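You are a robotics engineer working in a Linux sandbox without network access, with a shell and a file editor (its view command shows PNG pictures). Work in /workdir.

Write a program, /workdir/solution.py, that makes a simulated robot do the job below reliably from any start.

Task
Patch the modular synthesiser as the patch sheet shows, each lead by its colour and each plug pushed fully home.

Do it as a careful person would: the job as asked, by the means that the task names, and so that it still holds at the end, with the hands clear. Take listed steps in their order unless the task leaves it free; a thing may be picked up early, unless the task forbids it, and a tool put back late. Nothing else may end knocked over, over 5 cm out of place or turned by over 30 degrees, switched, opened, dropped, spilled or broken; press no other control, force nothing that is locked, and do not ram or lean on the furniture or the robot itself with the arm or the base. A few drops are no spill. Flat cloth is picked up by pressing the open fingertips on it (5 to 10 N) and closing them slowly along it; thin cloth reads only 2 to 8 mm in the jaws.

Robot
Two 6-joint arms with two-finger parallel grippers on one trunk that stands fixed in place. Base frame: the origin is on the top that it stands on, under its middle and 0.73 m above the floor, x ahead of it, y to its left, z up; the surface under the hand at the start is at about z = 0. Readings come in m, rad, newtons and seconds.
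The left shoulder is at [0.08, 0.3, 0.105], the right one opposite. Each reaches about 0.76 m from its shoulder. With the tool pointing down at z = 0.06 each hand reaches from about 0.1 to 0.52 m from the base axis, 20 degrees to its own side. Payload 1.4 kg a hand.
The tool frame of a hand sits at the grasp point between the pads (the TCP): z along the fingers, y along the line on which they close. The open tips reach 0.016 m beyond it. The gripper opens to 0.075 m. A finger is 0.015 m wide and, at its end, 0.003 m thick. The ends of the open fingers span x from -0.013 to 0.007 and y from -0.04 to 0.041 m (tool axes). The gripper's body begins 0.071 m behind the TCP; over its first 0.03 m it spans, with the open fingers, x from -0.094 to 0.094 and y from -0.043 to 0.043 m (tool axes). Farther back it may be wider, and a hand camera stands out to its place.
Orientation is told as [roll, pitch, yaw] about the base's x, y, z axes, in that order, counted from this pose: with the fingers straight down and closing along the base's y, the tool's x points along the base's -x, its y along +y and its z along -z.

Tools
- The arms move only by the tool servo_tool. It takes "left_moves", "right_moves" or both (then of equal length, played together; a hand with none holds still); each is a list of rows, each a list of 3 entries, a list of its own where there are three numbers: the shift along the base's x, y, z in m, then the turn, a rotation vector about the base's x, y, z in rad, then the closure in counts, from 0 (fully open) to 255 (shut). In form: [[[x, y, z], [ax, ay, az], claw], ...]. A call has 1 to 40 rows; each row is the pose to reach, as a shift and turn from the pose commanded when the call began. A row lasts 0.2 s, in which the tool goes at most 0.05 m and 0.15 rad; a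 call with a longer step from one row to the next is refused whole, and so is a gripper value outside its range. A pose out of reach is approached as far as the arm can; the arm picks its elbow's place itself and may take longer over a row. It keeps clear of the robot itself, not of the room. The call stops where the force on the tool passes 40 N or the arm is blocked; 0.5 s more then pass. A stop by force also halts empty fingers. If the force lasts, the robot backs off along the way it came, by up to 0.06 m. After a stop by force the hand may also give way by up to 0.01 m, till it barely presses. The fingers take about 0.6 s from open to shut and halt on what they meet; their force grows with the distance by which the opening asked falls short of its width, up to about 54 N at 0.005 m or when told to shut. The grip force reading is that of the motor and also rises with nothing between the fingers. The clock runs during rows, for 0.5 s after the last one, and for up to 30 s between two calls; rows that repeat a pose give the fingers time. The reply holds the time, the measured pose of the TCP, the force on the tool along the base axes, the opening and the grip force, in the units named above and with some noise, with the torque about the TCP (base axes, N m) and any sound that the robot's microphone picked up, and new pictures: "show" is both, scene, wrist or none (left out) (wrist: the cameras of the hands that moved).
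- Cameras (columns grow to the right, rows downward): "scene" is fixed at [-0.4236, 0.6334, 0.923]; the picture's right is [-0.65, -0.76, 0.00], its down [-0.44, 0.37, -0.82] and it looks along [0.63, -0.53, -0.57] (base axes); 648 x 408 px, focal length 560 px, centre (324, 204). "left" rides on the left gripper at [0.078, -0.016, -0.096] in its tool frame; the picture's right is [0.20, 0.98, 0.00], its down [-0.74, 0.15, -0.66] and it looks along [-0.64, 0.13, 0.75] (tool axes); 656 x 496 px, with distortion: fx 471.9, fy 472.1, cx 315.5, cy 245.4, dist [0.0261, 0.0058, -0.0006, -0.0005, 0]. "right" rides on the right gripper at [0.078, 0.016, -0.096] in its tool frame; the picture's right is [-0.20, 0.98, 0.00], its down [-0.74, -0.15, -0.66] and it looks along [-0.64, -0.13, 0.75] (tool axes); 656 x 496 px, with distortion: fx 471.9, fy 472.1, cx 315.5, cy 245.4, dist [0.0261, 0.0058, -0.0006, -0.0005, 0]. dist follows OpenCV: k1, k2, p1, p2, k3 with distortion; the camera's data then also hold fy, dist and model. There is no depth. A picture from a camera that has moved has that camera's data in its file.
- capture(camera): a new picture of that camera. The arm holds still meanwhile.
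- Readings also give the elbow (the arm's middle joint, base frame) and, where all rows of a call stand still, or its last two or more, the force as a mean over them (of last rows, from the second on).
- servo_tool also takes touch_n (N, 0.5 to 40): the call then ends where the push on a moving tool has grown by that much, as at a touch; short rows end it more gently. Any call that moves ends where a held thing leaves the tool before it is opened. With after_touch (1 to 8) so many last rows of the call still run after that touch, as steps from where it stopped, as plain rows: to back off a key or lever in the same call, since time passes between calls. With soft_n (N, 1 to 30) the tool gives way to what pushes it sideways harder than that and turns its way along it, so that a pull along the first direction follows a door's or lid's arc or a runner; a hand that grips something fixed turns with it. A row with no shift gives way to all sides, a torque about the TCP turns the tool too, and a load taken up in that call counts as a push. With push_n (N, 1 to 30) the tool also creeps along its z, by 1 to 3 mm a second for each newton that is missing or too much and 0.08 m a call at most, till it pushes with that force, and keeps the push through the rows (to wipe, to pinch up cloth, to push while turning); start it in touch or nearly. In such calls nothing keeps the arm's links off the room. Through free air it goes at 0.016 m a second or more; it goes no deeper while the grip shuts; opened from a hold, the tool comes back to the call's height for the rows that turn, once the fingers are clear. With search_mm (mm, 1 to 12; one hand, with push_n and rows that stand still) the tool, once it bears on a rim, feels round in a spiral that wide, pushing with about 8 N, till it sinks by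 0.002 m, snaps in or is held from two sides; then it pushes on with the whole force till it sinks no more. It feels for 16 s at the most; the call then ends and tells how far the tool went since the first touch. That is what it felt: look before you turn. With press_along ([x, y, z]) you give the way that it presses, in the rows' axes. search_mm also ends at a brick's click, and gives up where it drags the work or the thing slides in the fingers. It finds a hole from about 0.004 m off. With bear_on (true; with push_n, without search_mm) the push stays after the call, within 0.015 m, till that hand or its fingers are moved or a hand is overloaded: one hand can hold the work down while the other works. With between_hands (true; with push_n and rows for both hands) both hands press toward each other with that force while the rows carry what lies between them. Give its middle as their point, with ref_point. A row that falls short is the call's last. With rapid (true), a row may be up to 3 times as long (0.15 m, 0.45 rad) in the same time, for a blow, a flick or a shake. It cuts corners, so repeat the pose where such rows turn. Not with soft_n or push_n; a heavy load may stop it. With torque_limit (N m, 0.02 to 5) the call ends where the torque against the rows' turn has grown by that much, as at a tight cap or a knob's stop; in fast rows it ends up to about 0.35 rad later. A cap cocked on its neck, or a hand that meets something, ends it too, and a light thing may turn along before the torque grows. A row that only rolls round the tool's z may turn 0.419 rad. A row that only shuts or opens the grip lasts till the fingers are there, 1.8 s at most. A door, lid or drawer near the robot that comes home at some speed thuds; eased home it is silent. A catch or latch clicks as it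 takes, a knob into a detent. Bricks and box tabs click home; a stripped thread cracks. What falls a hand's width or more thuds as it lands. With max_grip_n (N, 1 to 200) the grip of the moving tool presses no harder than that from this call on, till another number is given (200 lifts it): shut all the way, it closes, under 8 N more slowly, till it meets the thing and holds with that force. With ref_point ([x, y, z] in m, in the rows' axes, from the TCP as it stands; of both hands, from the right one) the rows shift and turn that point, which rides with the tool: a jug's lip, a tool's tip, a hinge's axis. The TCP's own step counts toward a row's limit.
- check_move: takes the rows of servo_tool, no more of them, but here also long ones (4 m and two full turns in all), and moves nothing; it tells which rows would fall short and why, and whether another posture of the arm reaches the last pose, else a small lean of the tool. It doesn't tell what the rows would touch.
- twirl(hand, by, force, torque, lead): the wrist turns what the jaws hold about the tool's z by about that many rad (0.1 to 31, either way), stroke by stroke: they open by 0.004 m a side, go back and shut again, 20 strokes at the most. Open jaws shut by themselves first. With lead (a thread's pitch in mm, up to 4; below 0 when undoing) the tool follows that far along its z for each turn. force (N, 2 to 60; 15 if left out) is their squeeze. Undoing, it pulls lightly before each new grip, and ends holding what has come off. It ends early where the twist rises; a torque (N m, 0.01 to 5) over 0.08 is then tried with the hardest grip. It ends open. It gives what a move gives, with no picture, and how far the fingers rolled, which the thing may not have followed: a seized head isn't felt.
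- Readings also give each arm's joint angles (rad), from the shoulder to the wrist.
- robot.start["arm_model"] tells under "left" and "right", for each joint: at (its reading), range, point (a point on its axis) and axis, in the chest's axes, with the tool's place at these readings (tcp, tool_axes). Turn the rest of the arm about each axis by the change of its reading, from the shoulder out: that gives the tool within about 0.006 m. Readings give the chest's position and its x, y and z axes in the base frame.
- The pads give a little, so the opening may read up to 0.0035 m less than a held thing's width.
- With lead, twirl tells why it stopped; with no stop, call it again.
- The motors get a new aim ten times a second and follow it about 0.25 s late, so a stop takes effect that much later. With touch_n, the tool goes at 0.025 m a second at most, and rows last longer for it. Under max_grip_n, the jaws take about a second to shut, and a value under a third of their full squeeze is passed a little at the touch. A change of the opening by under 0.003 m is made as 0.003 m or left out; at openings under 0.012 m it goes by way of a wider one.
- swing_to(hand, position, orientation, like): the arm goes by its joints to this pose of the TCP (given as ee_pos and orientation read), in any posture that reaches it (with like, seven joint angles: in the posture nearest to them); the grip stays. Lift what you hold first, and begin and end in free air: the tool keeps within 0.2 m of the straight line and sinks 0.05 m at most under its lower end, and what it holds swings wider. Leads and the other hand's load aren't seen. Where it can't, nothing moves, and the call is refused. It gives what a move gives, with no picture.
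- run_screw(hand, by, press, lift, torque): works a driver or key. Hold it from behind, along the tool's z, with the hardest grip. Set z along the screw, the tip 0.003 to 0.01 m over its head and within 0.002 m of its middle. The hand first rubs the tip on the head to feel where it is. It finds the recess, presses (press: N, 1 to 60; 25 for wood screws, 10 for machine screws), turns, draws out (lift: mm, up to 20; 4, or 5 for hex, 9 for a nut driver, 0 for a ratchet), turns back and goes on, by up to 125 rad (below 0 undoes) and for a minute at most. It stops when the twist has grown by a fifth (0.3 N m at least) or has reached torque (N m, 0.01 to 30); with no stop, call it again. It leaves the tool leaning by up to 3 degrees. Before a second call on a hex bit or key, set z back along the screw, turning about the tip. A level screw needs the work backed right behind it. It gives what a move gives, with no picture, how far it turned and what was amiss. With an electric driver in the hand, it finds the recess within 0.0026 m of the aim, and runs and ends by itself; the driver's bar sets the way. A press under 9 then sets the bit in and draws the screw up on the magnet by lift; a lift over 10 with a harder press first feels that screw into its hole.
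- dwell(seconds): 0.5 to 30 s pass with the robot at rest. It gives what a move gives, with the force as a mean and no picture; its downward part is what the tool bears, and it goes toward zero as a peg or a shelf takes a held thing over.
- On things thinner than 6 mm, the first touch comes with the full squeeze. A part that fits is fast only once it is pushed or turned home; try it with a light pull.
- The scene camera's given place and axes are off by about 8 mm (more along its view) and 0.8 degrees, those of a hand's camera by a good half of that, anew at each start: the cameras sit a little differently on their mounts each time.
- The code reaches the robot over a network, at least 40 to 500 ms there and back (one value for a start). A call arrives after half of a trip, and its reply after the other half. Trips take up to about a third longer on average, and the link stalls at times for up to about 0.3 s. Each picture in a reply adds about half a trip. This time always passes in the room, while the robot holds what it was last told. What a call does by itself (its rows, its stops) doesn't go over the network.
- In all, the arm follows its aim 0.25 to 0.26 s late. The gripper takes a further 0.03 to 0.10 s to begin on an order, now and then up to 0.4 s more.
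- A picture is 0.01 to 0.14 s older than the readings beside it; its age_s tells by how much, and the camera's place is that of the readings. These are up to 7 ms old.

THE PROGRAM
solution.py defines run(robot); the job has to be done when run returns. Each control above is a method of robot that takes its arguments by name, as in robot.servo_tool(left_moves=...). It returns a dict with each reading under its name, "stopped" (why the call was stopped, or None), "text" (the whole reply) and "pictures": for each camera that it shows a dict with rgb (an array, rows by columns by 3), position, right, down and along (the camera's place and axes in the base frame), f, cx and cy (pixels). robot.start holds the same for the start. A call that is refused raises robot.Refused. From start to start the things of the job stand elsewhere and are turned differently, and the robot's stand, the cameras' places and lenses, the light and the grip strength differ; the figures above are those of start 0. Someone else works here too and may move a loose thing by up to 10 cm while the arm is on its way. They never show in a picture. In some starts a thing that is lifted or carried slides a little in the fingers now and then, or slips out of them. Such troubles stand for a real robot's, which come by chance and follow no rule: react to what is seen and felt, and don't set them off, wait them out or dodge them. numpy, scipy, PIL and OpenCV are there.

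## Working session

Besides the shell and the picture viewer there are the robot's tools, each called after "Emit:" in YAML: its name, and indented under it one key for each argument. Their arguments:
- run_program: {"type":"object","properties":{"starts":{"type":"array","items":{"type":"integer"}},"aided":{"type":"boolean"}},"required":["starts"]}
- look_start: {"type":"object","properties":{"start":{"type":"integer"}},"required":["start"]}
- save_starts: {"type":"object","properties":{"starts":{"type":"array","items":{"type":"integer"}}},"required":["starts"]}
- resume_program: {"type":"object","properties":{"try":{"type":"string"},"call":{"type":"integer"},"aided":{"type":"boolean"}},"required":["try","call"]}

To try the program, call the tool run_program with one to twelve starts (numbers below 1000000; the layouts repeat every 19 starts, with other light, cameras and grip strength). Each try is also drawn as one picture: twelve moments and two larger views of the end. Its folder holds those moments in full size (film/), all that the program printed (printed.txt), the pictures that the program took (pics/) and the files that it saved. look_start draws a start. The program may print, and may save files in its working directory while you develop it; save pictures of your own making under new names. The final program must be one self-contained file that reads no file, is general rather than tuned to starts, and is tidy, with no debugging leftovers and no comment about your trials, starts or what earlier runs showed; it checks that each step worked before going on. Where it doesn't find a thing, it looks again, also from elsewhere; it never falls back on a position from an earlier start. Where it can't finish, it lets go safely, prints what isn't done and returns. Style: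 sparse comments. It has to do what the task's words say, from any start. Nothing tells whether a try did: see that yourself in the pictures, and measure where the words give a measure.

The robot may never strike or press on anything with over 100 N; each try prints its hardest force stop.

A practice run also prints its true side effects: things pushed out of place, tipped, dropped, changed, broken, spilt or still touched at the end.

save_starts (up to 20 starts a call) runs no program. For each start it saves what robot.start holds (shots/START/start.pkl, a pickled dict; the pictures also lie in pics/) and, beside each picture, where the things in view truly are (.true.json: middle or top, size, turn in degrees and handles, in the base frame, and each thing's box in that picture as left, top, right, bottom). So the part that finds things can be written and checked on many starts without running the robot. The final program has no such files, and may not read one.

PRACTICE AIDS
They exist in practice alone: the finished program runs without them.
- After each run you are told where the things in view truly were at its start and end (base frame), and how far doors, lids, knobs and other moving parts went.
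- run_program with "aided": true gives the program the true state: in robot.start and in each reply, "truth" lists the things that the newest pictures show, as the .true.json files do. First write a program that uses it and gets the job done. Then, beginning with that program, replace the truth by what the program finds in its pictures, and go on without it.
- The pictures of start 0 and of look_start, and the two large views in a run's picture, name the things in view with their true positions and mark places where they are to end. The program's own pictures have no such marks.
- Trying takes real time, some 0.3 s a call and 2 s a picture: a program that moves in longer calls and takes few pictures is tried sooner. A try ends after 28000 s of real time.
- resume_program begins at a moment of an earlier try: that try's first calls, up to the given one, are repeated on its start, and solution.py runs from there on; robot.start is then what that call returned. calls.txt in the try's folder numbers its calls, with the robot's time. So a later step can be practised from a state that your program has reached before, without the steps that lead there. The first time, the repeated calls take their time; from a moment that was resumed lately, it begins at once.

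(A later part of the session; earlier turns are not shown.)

View /workdir/pics/z.png

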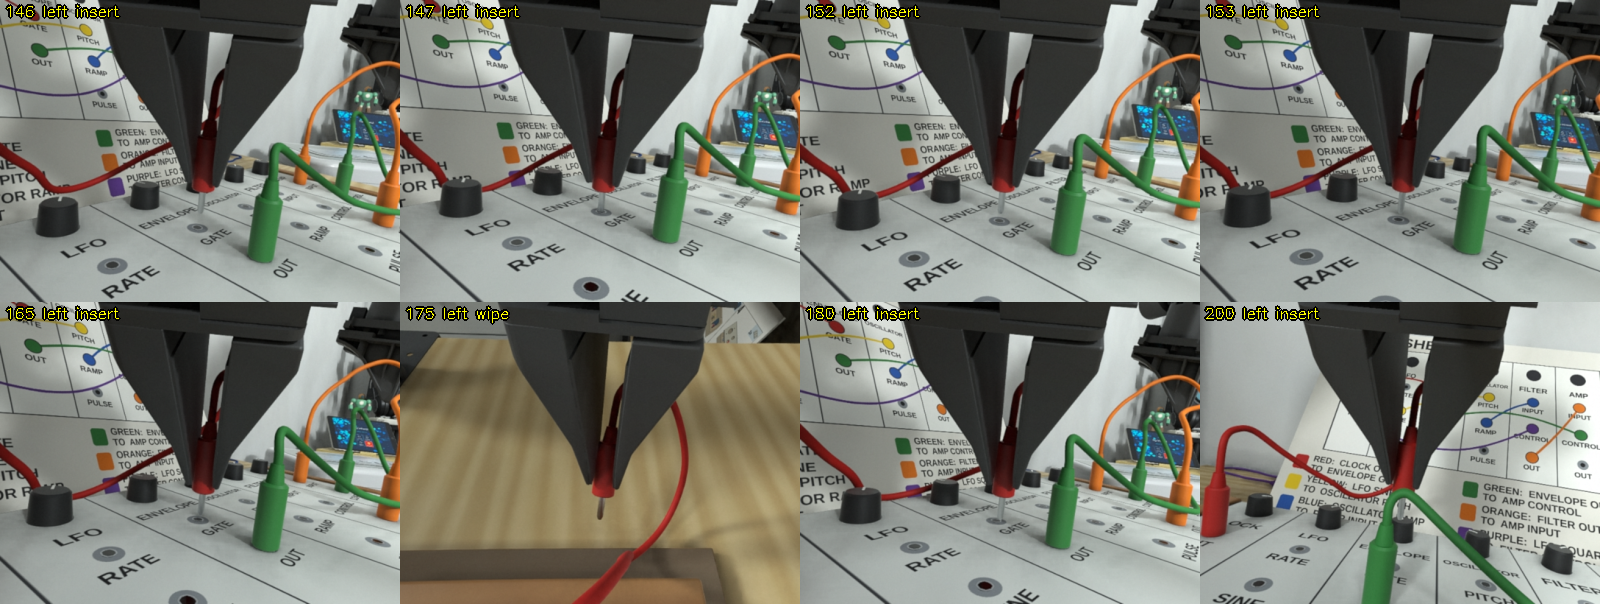

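```bash
cd /workdir; wc -l src/*.py dev/dbg.py; cat src/e_job.py
```

```text
  141 src/a_geom.py
  356 src/b_vision.py
  197 src/c_arm.py
  218 src/d_scene.py
  369 src/e_job.py
   81 dev/dbg.py
 1362 total


class Job:
    def __init__(self, robot):
        readings = dict(robot.start)
        self.arms = [Arm(robot, name, readings) for name in ("left", "right")]
        self.room = Room(self.arms)
        self.panel = self.room.panel
        self.patch = {}
        self.last_seen = {}
        self.hands = {}
        self.random = np.random.default_rng(0)

    def glance(self, arm, p, azimuth, lean, claw):
        q = arm.nearest(p, facing(rad(azimuth) * arm.side, rad(lean)), margin=0.08)[0]
        arm.send(arm.through([q]), claw)
        return arm.look()

    def find_panel(self, arm):
        for x, y, lean in ((0.19, 0.12, 3), (0.19, 0.02, 20), (0.14, 0.04, -5)):
            self.panel.sight(arm, self.glance(arm, [x, y * arm.side, 0.17], -30, lean, 255))
            for aside in (0.04, -0.01, 0.08):
                p = np.clip(self.panel.at(-0.1, aside * arm.side, 0.12), [0.11, -0.2, 0], [0.27, 0.2, 1])
                view = self.glance(arm, p, -10, 8, 255)
                if self.panel.sight(arm, view):
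                    return True
        return False

    def survey(self):
        """Find the panel, and with its help the errors of the arms and their cameras."""
        views = {arm: [arm.view(arm.readings["pictures"][arm.name])] for arm in self.arms}
        for arm in self.arms:
            views[arm].append(self.glance(arm, [0.24, 0.33 * arm.side, 0.16], 0, 10, 0))
        for arm in self.arms:
            if not self.panel.sightings and not self.find_panel(arm):
                return False
            for x, y, z, azimuth, lean, claw in ((-0.09, 0.07, 0.11, -20, 12, 255), (-0.02, 0.05, 0.07, 40, 25, 0), (-0.03, 0.07, 0.06, -10, 10, 0),
                                                 (-0.03, -0.04, 0.06, -40, 25, 0), (-0.03, 0.1, 0.09, -80, 5, 0)):
                view = self.glance(arm, self.panel.at(x, y * arm.side, z), azimuth, lean, claw)
                if self.panel.sight(arm, view):
                    self.panel.calibrate(self.arms)
                    arm.gains = arm.gains * self.panel.white_balance(view) ** 0.6
                D('sight',arm.name,len(self.panel.sightings),len(self.panel.sightings[-1][3]),'clear',mm(self.room.clearance(arm,arm.joints(),0.075))) #DBG
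                if not claw:
                    views[arm].append(view)
            ok = arm.find_eye(views[arm])
            D('eye',ok,mm(arm.eye),arm.gains) #DBG
            arm.send(arm.through([arm.nearest([0.24, 0.36 * arm.side, 0.16], facing(0, rad(10)))[0]]), 255)
        D('panel',mm(self.panel.p),deg(heading(self.panel.R[:,0])),deg(self.arms[0].offsets),deg(self.arms[1].offsets)) #DBG
        return True

    def read_patch(self):
        """Read the sheet until two views of it agree."""
        patches = []
        for arm in self.arms:
            for distance, turn in ((0.36, 0), (0.33, -15), (0.4, 8), (0.3, -25), (0.37, -8)):
                p, R = self.room.sheet_pose()
                view = self.room.look_at(arm, p - 0.014 * R[:, 0], distance, rad(turn) * arm.side, rad(77))
                found = view and read_sheet(view, p, R)
                D('sheet',found and (found[2],mm(self.panel.local(found[0])),deg(heading(found[1][:,0])))) #DBG
                if found:
                    p, R, patch = found
                    self.room.sheet = p, yawed(heading(R[:, 1]) - np.pi / 2) @ rot([0, SHEET_LEAN - np.pi / 2, 0])
                    if patch and patch in patches:
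                        self.patch = patch
                        break
                    patches.append(patch)
            self.room.park(arm)
            if self.patch:
                return True
        return False

    def spot(self, view, colour):
        """The loose plugs of a colour in this view, and places where there may be more."""
        p, R = self.room.sheet_pose()
        page = np.mgrid[-0.165:0.12:20j, -0.2:0.2:20j, 0:1].reshape(3, -1).T @ R.T + p
        post = np.mgrid[-0.012:0.012:2j, -0.012:0.012:2j, 0:0.034:2j].reshape(3, -1).T
        posts = [self.panel.jack(jack) + post for jack in self.patch[colour] if jack in self.room.seated]
        found, hints = Outline(view, colour).plugs(view.silhouettes([page] + posts))
        plugs = []
        for centre, axis in found:
            if centre[2] < BODY_R:
                centre = view.on_plane(view.pixels(centre), BODY_R * UP)[0]
            plugs.append((centre, unit(level(axis)) if abs(axis[2]) < 0.22 else axis))
        return plugs, hints

    def find_leads(self):
        """Note where each lead lies, and which arm has it on its side."""
        for places in (((0.4, 0), (0.56, 0)), ((0.34, 25), (0.48, -20), (0.64, 10))):
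            for arm in self.arms:
                for x, azimuth in places:
                    target = np.array([x, self.panel.p[1] + 0.31 * arm.side, 0])
                    view = self.room.look_at(arm, target, 0.28, rad(azimuth) * arm.side)
                    for colour in self.patch if view else ():
                        for centre, _ in self.spot(view, colour)[0]:
                            self.seen(colour, centre)
                            self.hands[colour] = arm
                self.room.park(arm)
            D('leads',{c:mm(p) for c,p in self.last_seen.items()}) #DBG
            if len(self.hands) == len(self.patch):
                return

    def seen(self, colour, centre):
        self.last_seen[colour] = centre
        p, R = self.room.sheet_pose()
        self.room.wall = max(self.room.wall, (centre - p) @ unit(level(R[:, 0])) + 0.03)

    def landing(self, arm, aside):
        p = level(self.panel.at(-0.03, aside * arm.side))
        p[0] = max(p[0], 0.23)
        return p

    def find_plugs(self, arm, colour):
        places = [(self.last_seen[colour], 0.25)] if colour in self.last_seen else []
        places += [(level(self.panel.at(x, y * arm.side)), 0.3) for x, y in
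                   ((0.03, 0.3), (0.18, 0.3), (-0.1, 0.25), (0, 0.1), (0.32, 0.32), (-0.14, 0.05), (0.1, 0.42), (0, -0.1))]
        closer = 0
        while places:
            target, distance = places.pop(0)
            view = self.room.look_at(arm, target, distance, heading(target - arm.base) + self.random.uniform(-0.5, 0.5))
            plugs, hints = self.spot(view, colour) if view else ([], [])
            D('find',colour,mm(target),view is not None,[(mm(c),deg(heading(a)),deg(np.arcsin(a[2]))) for c,a in plugs],mm(hints)) #DBG
            if plugs:
                return plugs
            if hints and closer < 4:
                places.insert(0, (hints[closer % len(hints)], 0.2))
                closer += 1
        return []

    def grasp(self, arm, plug):
        """The best way to take a loose plug: its cost, the plug's slant in the fingers, and the tool's axes."""
        options = []
        for skew, roll, slant in product((0, -12, 12, -24, 24, -33, 33), range(-170, 181, 10), SLANTS):
            R = holding(yawed(rad(skew)) @ plug[1], rad(slant), rad(roll))
            if R[2, 2] < -0.5 and R[2, 0] < 0.6 and abs(R[2, 1]) < 0.78:
                options.append((SLANTS[slant] + (R[2, 1] / 0.34) ** 2 + (skew / 18) ** 2, rad(slant), R))
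        for cost, slant, R in sorted(options, key=lambda option: option[0]):
            p, uneven = plug[0] - R @ in_hand(planned_hold(slant))[0], abs(R[2, 1])
            q = arm.solve(p, R, 0.07)
            if q is not None and self.room.clearance(arm, q, 0.012, 0.002 + 0.006 * uneven) > 0 \
                    and self.room.clearance(arm, q, PICK_OPENING, 0.003 + 0.016 * uneven) > 0:
                return cost, slant, R
        return None

    def pick(self, arm, colour, plug, grasp):
        """Take up a plug. Gives the way it should sit in the fingers, or None."""
        for _ in range(4):
            self.seen(colour, plug[0])
            hold, R = planned_hold(grasp[1]), grasp[2]
            back = unit(UP - R[:, 2])
            q = arm.nearest(plug[0] - R @ hold[:3] + 0.05 * back, R, arm.seed(plug[0], R))[0]
            if not self.room.travel(arm, q, self.room.crossing_height(arm, q), claw_for(PICK_OPENING)):
                return None
            before, plugs = plug, self.spot(arm.look(), colour)[0]
            plug = min(plugs, key=lambda other: norm(other[0] - before[0]), default=None)
            D('hover',colour,'cost',grasp[0],deg(grasp[1]),R[2].round(2),plug and (mm(self.panel.local(plug[0])),mm(plug[0]-before[0]),deg(heading(plug[1])),deg(np.arcsin(plug[1][2]))));truth(arm,colour,1) #DBG
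            if plug is None:
                return None
            if norm(plug[0] - before[0]) < 0.015 and angle_between(plug[1], before[1]) < 0.3:
                break
            grasp = self.grasp(arm, plug)
            if grasp is None:
                return None
        else:
            return None
        lying = abs(plug[1][2]) < 0.4
        if lying:
            R = yawed(wrapped(heading(plug[1]) - heading(before[1]))) @ R
        arm.bring(hold[:3], plug[0] + 0.016 * UP, R)
        arm.settle(hold[:3], plug[0], UP)
        arm.nudge((plug[0][2] - arm.place_of(hold[:3])[2] - (0.009 if lying else 0.004)) * UP, 0.006)
        arm.grip(255)
        state(arm,'gripped');D('   pinch-plug',mm(arm.place_of(hold[:3])-plug[0]));truth(arm,colour) #DBG
        if 0.002 < arm.read("opening") < 0.0128:
            arm.nudge(0.06 * back, 0.015)
            if arm.read("opening") > 0.002:
                return hold
        self.let_go(arm, PICK_OPENING)
        return None

    def haul(self, arm):
        """Lift a lead so that its other plug comes down beside the synthesiser."""
        R = rot([0, -rad(40), 0]) @ facing(rad(60) * arm.side)
        self.room.travel(arm, arm.nearest(self.landing(arm, 0.29) + 0.32 * UP, R, margin=0.1, weight=0.02)[0], 0.12, step=0.025)

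    def lay_down(self, arm, colour, hold):
        """Put the held plug beside the synthesiser, turned so that it is easy to take."""
        centre, axis = in_hand(hold)
        fixed = [arm.side * JACKS[jack, 1] for jack in self.patch[colour] if jack in self.room.seated]
        spot = self.landing(arm, np.clip(fixed[0] + 0.2, 0.215, 0.28) if fixed else 0.24)
        spot[2] = max((centre + PIN_END * axis)[2] + 0.008, 0.028)
        for turn in (110, 90, 70, 140) if fixed else (-90, -110, -70, 90):
            R = holding(direction(heading(spot - arm.base) + rad(turn) * arm.side), np.sign(hold[3]) * np.pi / 2)
            q = arm.solve(spot, R)
            if q is not None and self.room.clearance(arm, q) > 0:
                break
        else:
            q = arm.nearest(spot + 0.02 * UP, facing(0))[0]
        above = arm.shifted(q, 0.04 * UP)
        if self.room.travel(arm, above, self.room.crossing_height(arm, above), step=0.025):
            arm.nudge(-0.04 * UP)
        D('laid',turn,mm(arm.pose()[0]-spot)) #DBG
        self.last_seen[colour] = level(arm.pose()[0])
        self.let_go(arm)

    def let_go(self, arm, opening=0.022):
        arm.grip(claw_for(opening))
        arm.send(arm.through([arm.shifted(arm.aimed_joints(), height * UP, weight) for height, weight in ((0.04, 0.2), (0.09, 0.02))], 0.015))

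    def locate(self, view):
        """The panel's place and axes as this view has them."""
        return self.panel.track(view)

    def wipe(self, arm, colour, hold, slant):
        """Swing the lightly held plug toward the fingers' line by stroking its pin against the synthesiser's cheek."""
        first, last = np.clip(hold[3] - rad(60), 0, rad(15)), (slant - rad(26)) / 1.2

        def poses(p, R, x, oblique):
            azimuth = heading(R[:, 0]) + arm.side * (np.pi / 2 - oblique)
            tilts, leans = np.linspace(max(hold[3] - first, rad(35)), rad(25), 5), np.linspace(first, last - 0.4 * (oblique - rad(10)), 5)
            arc = [(0.029 * np.sin(tilt) * np.cos(oblique) - 0.009, 0.029 * np.cos(tilt) - 0.032, lean) for tilt, lean in zip(tilts, leans)]
            stations = [(0.045, 0.04, first), (0.045, *arc[0][1:]), *arc, (-0.005, *arc[-1][1:])]
            return [(p + R @ [x, arm.side * (HALF_WIDTH + out), z] - facing(azimuth, lean) @ PINCH, facing(azimuth, lean)) for out, z, lean in stations]

        def possible(way):
            qs = [arm.solve(*pose, 0.06) for pose in poses(self.panel.p, self.panel.R, *way)[1::6]]
            return all(q is not None for q in qs) and self.room.clearance(arm, qs[0]) > 0

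        way = next(filter(possible, [(x, rad(oblique)) for oblique in (5, 12, 20, 28, 36, 45) for x in (0.0, 0.045, -0.045)]), None)
        p, R = self.panel.at(-0.05, arm.side * (HALF_WIDTH - 0.02), 0.11), self.panel.R @ facing(rad(12) * arm.side)
        p[0] = max(p[0], 0.17)
        q = arm.nearest(p, R, arm.seed(p, R))[0]
        found = way and self.room.travel(arm, q, 0.12, step=0.025) and self.locate(arm.look())
        D('wipe',way,deg(slant),'found',found and mm(found[0]-self.panel.p)) #DBG
        if not found:
            return None
        path = [arm.nearest(*pose, arm.seed(*pose))[0] for pose in poses(*found, *way)]
        if not arm.send(arm.through([self.room.raised(arm, path[0], 0.15), *path[:2]], 0.025)):
            return None
        arm.grip(255, 3)
        arm.send(arm.through(path[2:], 0.007))
        D('   wiped',mm((arm.place_of(PINCH)-found[0])@found[1]-[0,HALF_WIDTH*arm.side,0]),arm.read('contact_force'),arm.read('gripper_force'),arm.read('opening')) #DBG
        arm.send(arm.through([arm.shifted(arm.aimed_joints(), 0.06 * arm.side * self.panel.R[:, 1] + 0.015 * UP)], 0.012), max_grip_n=200)
        return arm.held_plug(arm.look(), colour, np.r_[hold[:3] + WIPED - PINCH - 0.002 * UP, slant + rad(3), 0])

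    def approaches(self, arm, jack, hold, wish):
        """Tool axes that set the held plug upright into the jack, best first."""
        centre, axis = in_hand(hold)
        found = []
        for azimuth in rad(np.arange(-120, 121, 10)):
            R = facing(azimuth, hold[3])
            R = turn_onto(R @ axis, -UP) @ R
            p = self.panel.jack(jack) + 0.013 * UP - R @ centre
            q = arm.solve(p, R, 0.1)
            if q is None or arm.nearest(p + 0.03 * UP, R, q, 0.08)[1] > 1e-3:
                continue
            room = self.room.clearance(arm, q, 0.022)
            sight = self.room.distance(np.linspace(p + R @ arm.eye, self.panel.jack(jack), 20)[:-5]).min()
            if room > -0.004:
                found.append(((azimuth - wish) ** 2 + 300 * max(0.005 - room, 0) + 100 * max(0.008 - sight, 0), R))
        return [R for _, R in sorted(found, key=lambda option: option[0])]

    def insert(self, arm, colour, jack, hold, R):
        """Lower the plug into the jack by sight and press it home."""
        centre, axis = in_hand(hold)
        tip = centre + PIN_END * axis
        p = self.panel.jack(jack) + 0.025 * UP - R @ tip
        q = arm.nearest(p, R, arm.seed(p, R))[0]
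        D('insert',colour,jack,'az',deg(heading(-R[:,0])),'tip',mm(tip)) #DBG
        if not self.room.travel(arm, q, 0.165 if self.room.seated else 0.11, step=0.025):
            return False
        arm.sounds, down, misses = "", False, 0
        for _ in range(24):
            view = arm.look()
            found = self.locate(view)
            if not found or not arm.holds_plug() or misses > 4:
                D('   lost',found is None,misses) #DBG
                break
            origin, axes = found
            off = (arm.place_of(tip) - origin) @ axes - JACKS[jack]
            D('   off',mm(off),'DOWN' if down else '','tilt',deg(angle_between(arm.pose()[1]@axis,-axes[:,2])),'shift',mm(origin+axes@JACKS[jack]-self.panel.jack(jack)),arm.read('contact_force')) #DBG
            if down and off[2] < -0.004:
                if self.press(arm, tip, -axes[:, 2]):
                    return True
                arm.look();truth(arm,colour) #DBG
                break
            if down:
                p, R = arm.pose()
                tip += 0.7 * ((view.on_plane(view.pixels(p + R @ tip), origin, axes[:, 2])[0] - p) @ R - tip)
                D('   tip',mm(tip));truth(arm,colour) #DBG
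                arm.send(arm.through([arm.shifted(arm.joints(), 0.012 * UP)], 0.008))
                down, misses = False, misses + 1
            elif off[2] > 0.012:
                upright = turn_onto(arm.pose()[1] @ axis, -axes[:, 2])
                aim, aimed = arm.pose(arm.aimed_joints())
                arm.bring(tip, aim + aimed @ tip - axes @ (off - 0.008 * UP), upright @ aimed, 0.006)
            elif norm(off[:2]) > 0.0009:
                arm.nudge(-axes @ ((off - 0.005 * UP) * [0.7, 0.7, 0.5]), 0.003)
            else:
                q = arm.shifted(arm.aimed_joints(), -(off[2] + 0.009) * axes[:, 2])
                arm.send(arm.through([q, arm.pushing(q, -5 * axes[:, 2], tip)], 0.004))
                down = True
        arm.send(arm.through([arm.shifted(arm.joints(), height * UP) for height in (0.02, 0.045)], 0.008))
        return False

    def press(self, arm, tip, way):
        """Push harder and harder until the plug snaps home."""
        for force in (15, 22, 28, 34):
            if "snap" not in arm.sounds:
                arm.send(arm.through([arm.pushing(arm.joints(), force * way, tip)], 0.008))
                D('   press',force,arm.read('contact_force')) #DBG
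        arm.send(arm.through([arm.shifted(arm.joints(), 0.004 * UP)], 0.015))
        return "snap" in arm.sounds

    def take(self, arm, colour):
        grasps = [(plug, self.grasp(arm, plug)) for plug in self.find_plugs(arm, colour)]
        grasps = [(plug, grasp) for plug, grasp in grasps if grasp]
        return self.pick(arm, colour, *min(grasps, key=lambda pair: pair[1][0] - pair[0][0][0])) if grasps else None

    def plug_in(self, arm, colour):
        """One go at the lead's next plug."""
        jacks = sorted(self.open_jacks(colour), key=lambda jack: -arm.side * JACKS[jack, 1])
        planned = self.take(arm, colour)
        if planned is None:
            return
        hold = arm.held_plug(arm.look(), colour, planned) if 0 < planned[3] < rad(100) else None
        if len(jacks) == 2:
            self.haul(arm)
        self.last_seen[colour] = self.landing(arm, 0.24)
        wish = rad(30) * arm.side
        slants = (slant for slant in rad([26, 32, 38, 44]) if self.approaches(arm, jacks[0], np.r_[WIPED, slant - rad(4), 0], wish))
        slant = next(slants, rad(30))
        for _ in range(2):
            if hold is not None and hold[3] > max(slant + rad(6), rad(42)):
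                hold = self.wipe(arm, colour, hold, slant)
        options = [] if hold is None else self.approaches(arm, jacks[0], hold, wish)
        for _ in range(2):
            if not options or not arm.holds_plug():
                break
            if self.insert(arm, colour, jacks[0], hold, options[0]):
                self.room.seated[jacks[0]] = colour
                self.let_go(arm)
                scene(arm.robot,'seated');truth(arm,colour,1) #DBG
                return
            options = [R for R in options if angle_between(R[:, 1], options[0][:, 1]) > rad(25)]
        if arm.read("opening") > 0.002:
            self.lay_down(arm, colour, planned if hold is None else hold)

    def open_jacks(self, colour):
        return [jack for jack in self.patch[colour] if jack not in self.room.seated]

    def work(self):
        for colour in sorted(self.hands, key=lambda colour: self.last_seen[colour][0]):
            arm = self.hands[colour]
            for _ in range(5):
                if not self.open_jacks(colour):
                    break
                checkpoint(colour);n=len(self.room.seated) #DBG
                self.plug_in(arm, colour)
                failed(n==len(self.room.seated)) #DBG
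            self.room.park(arm)
        print(len(self.room.seated),'seated;',G['fails'],'fails') #DBG


def run(robot):
    job = Job(robot)
    if job.survey() and job.read_patch():
        job.find_leads()
        job.work()
```

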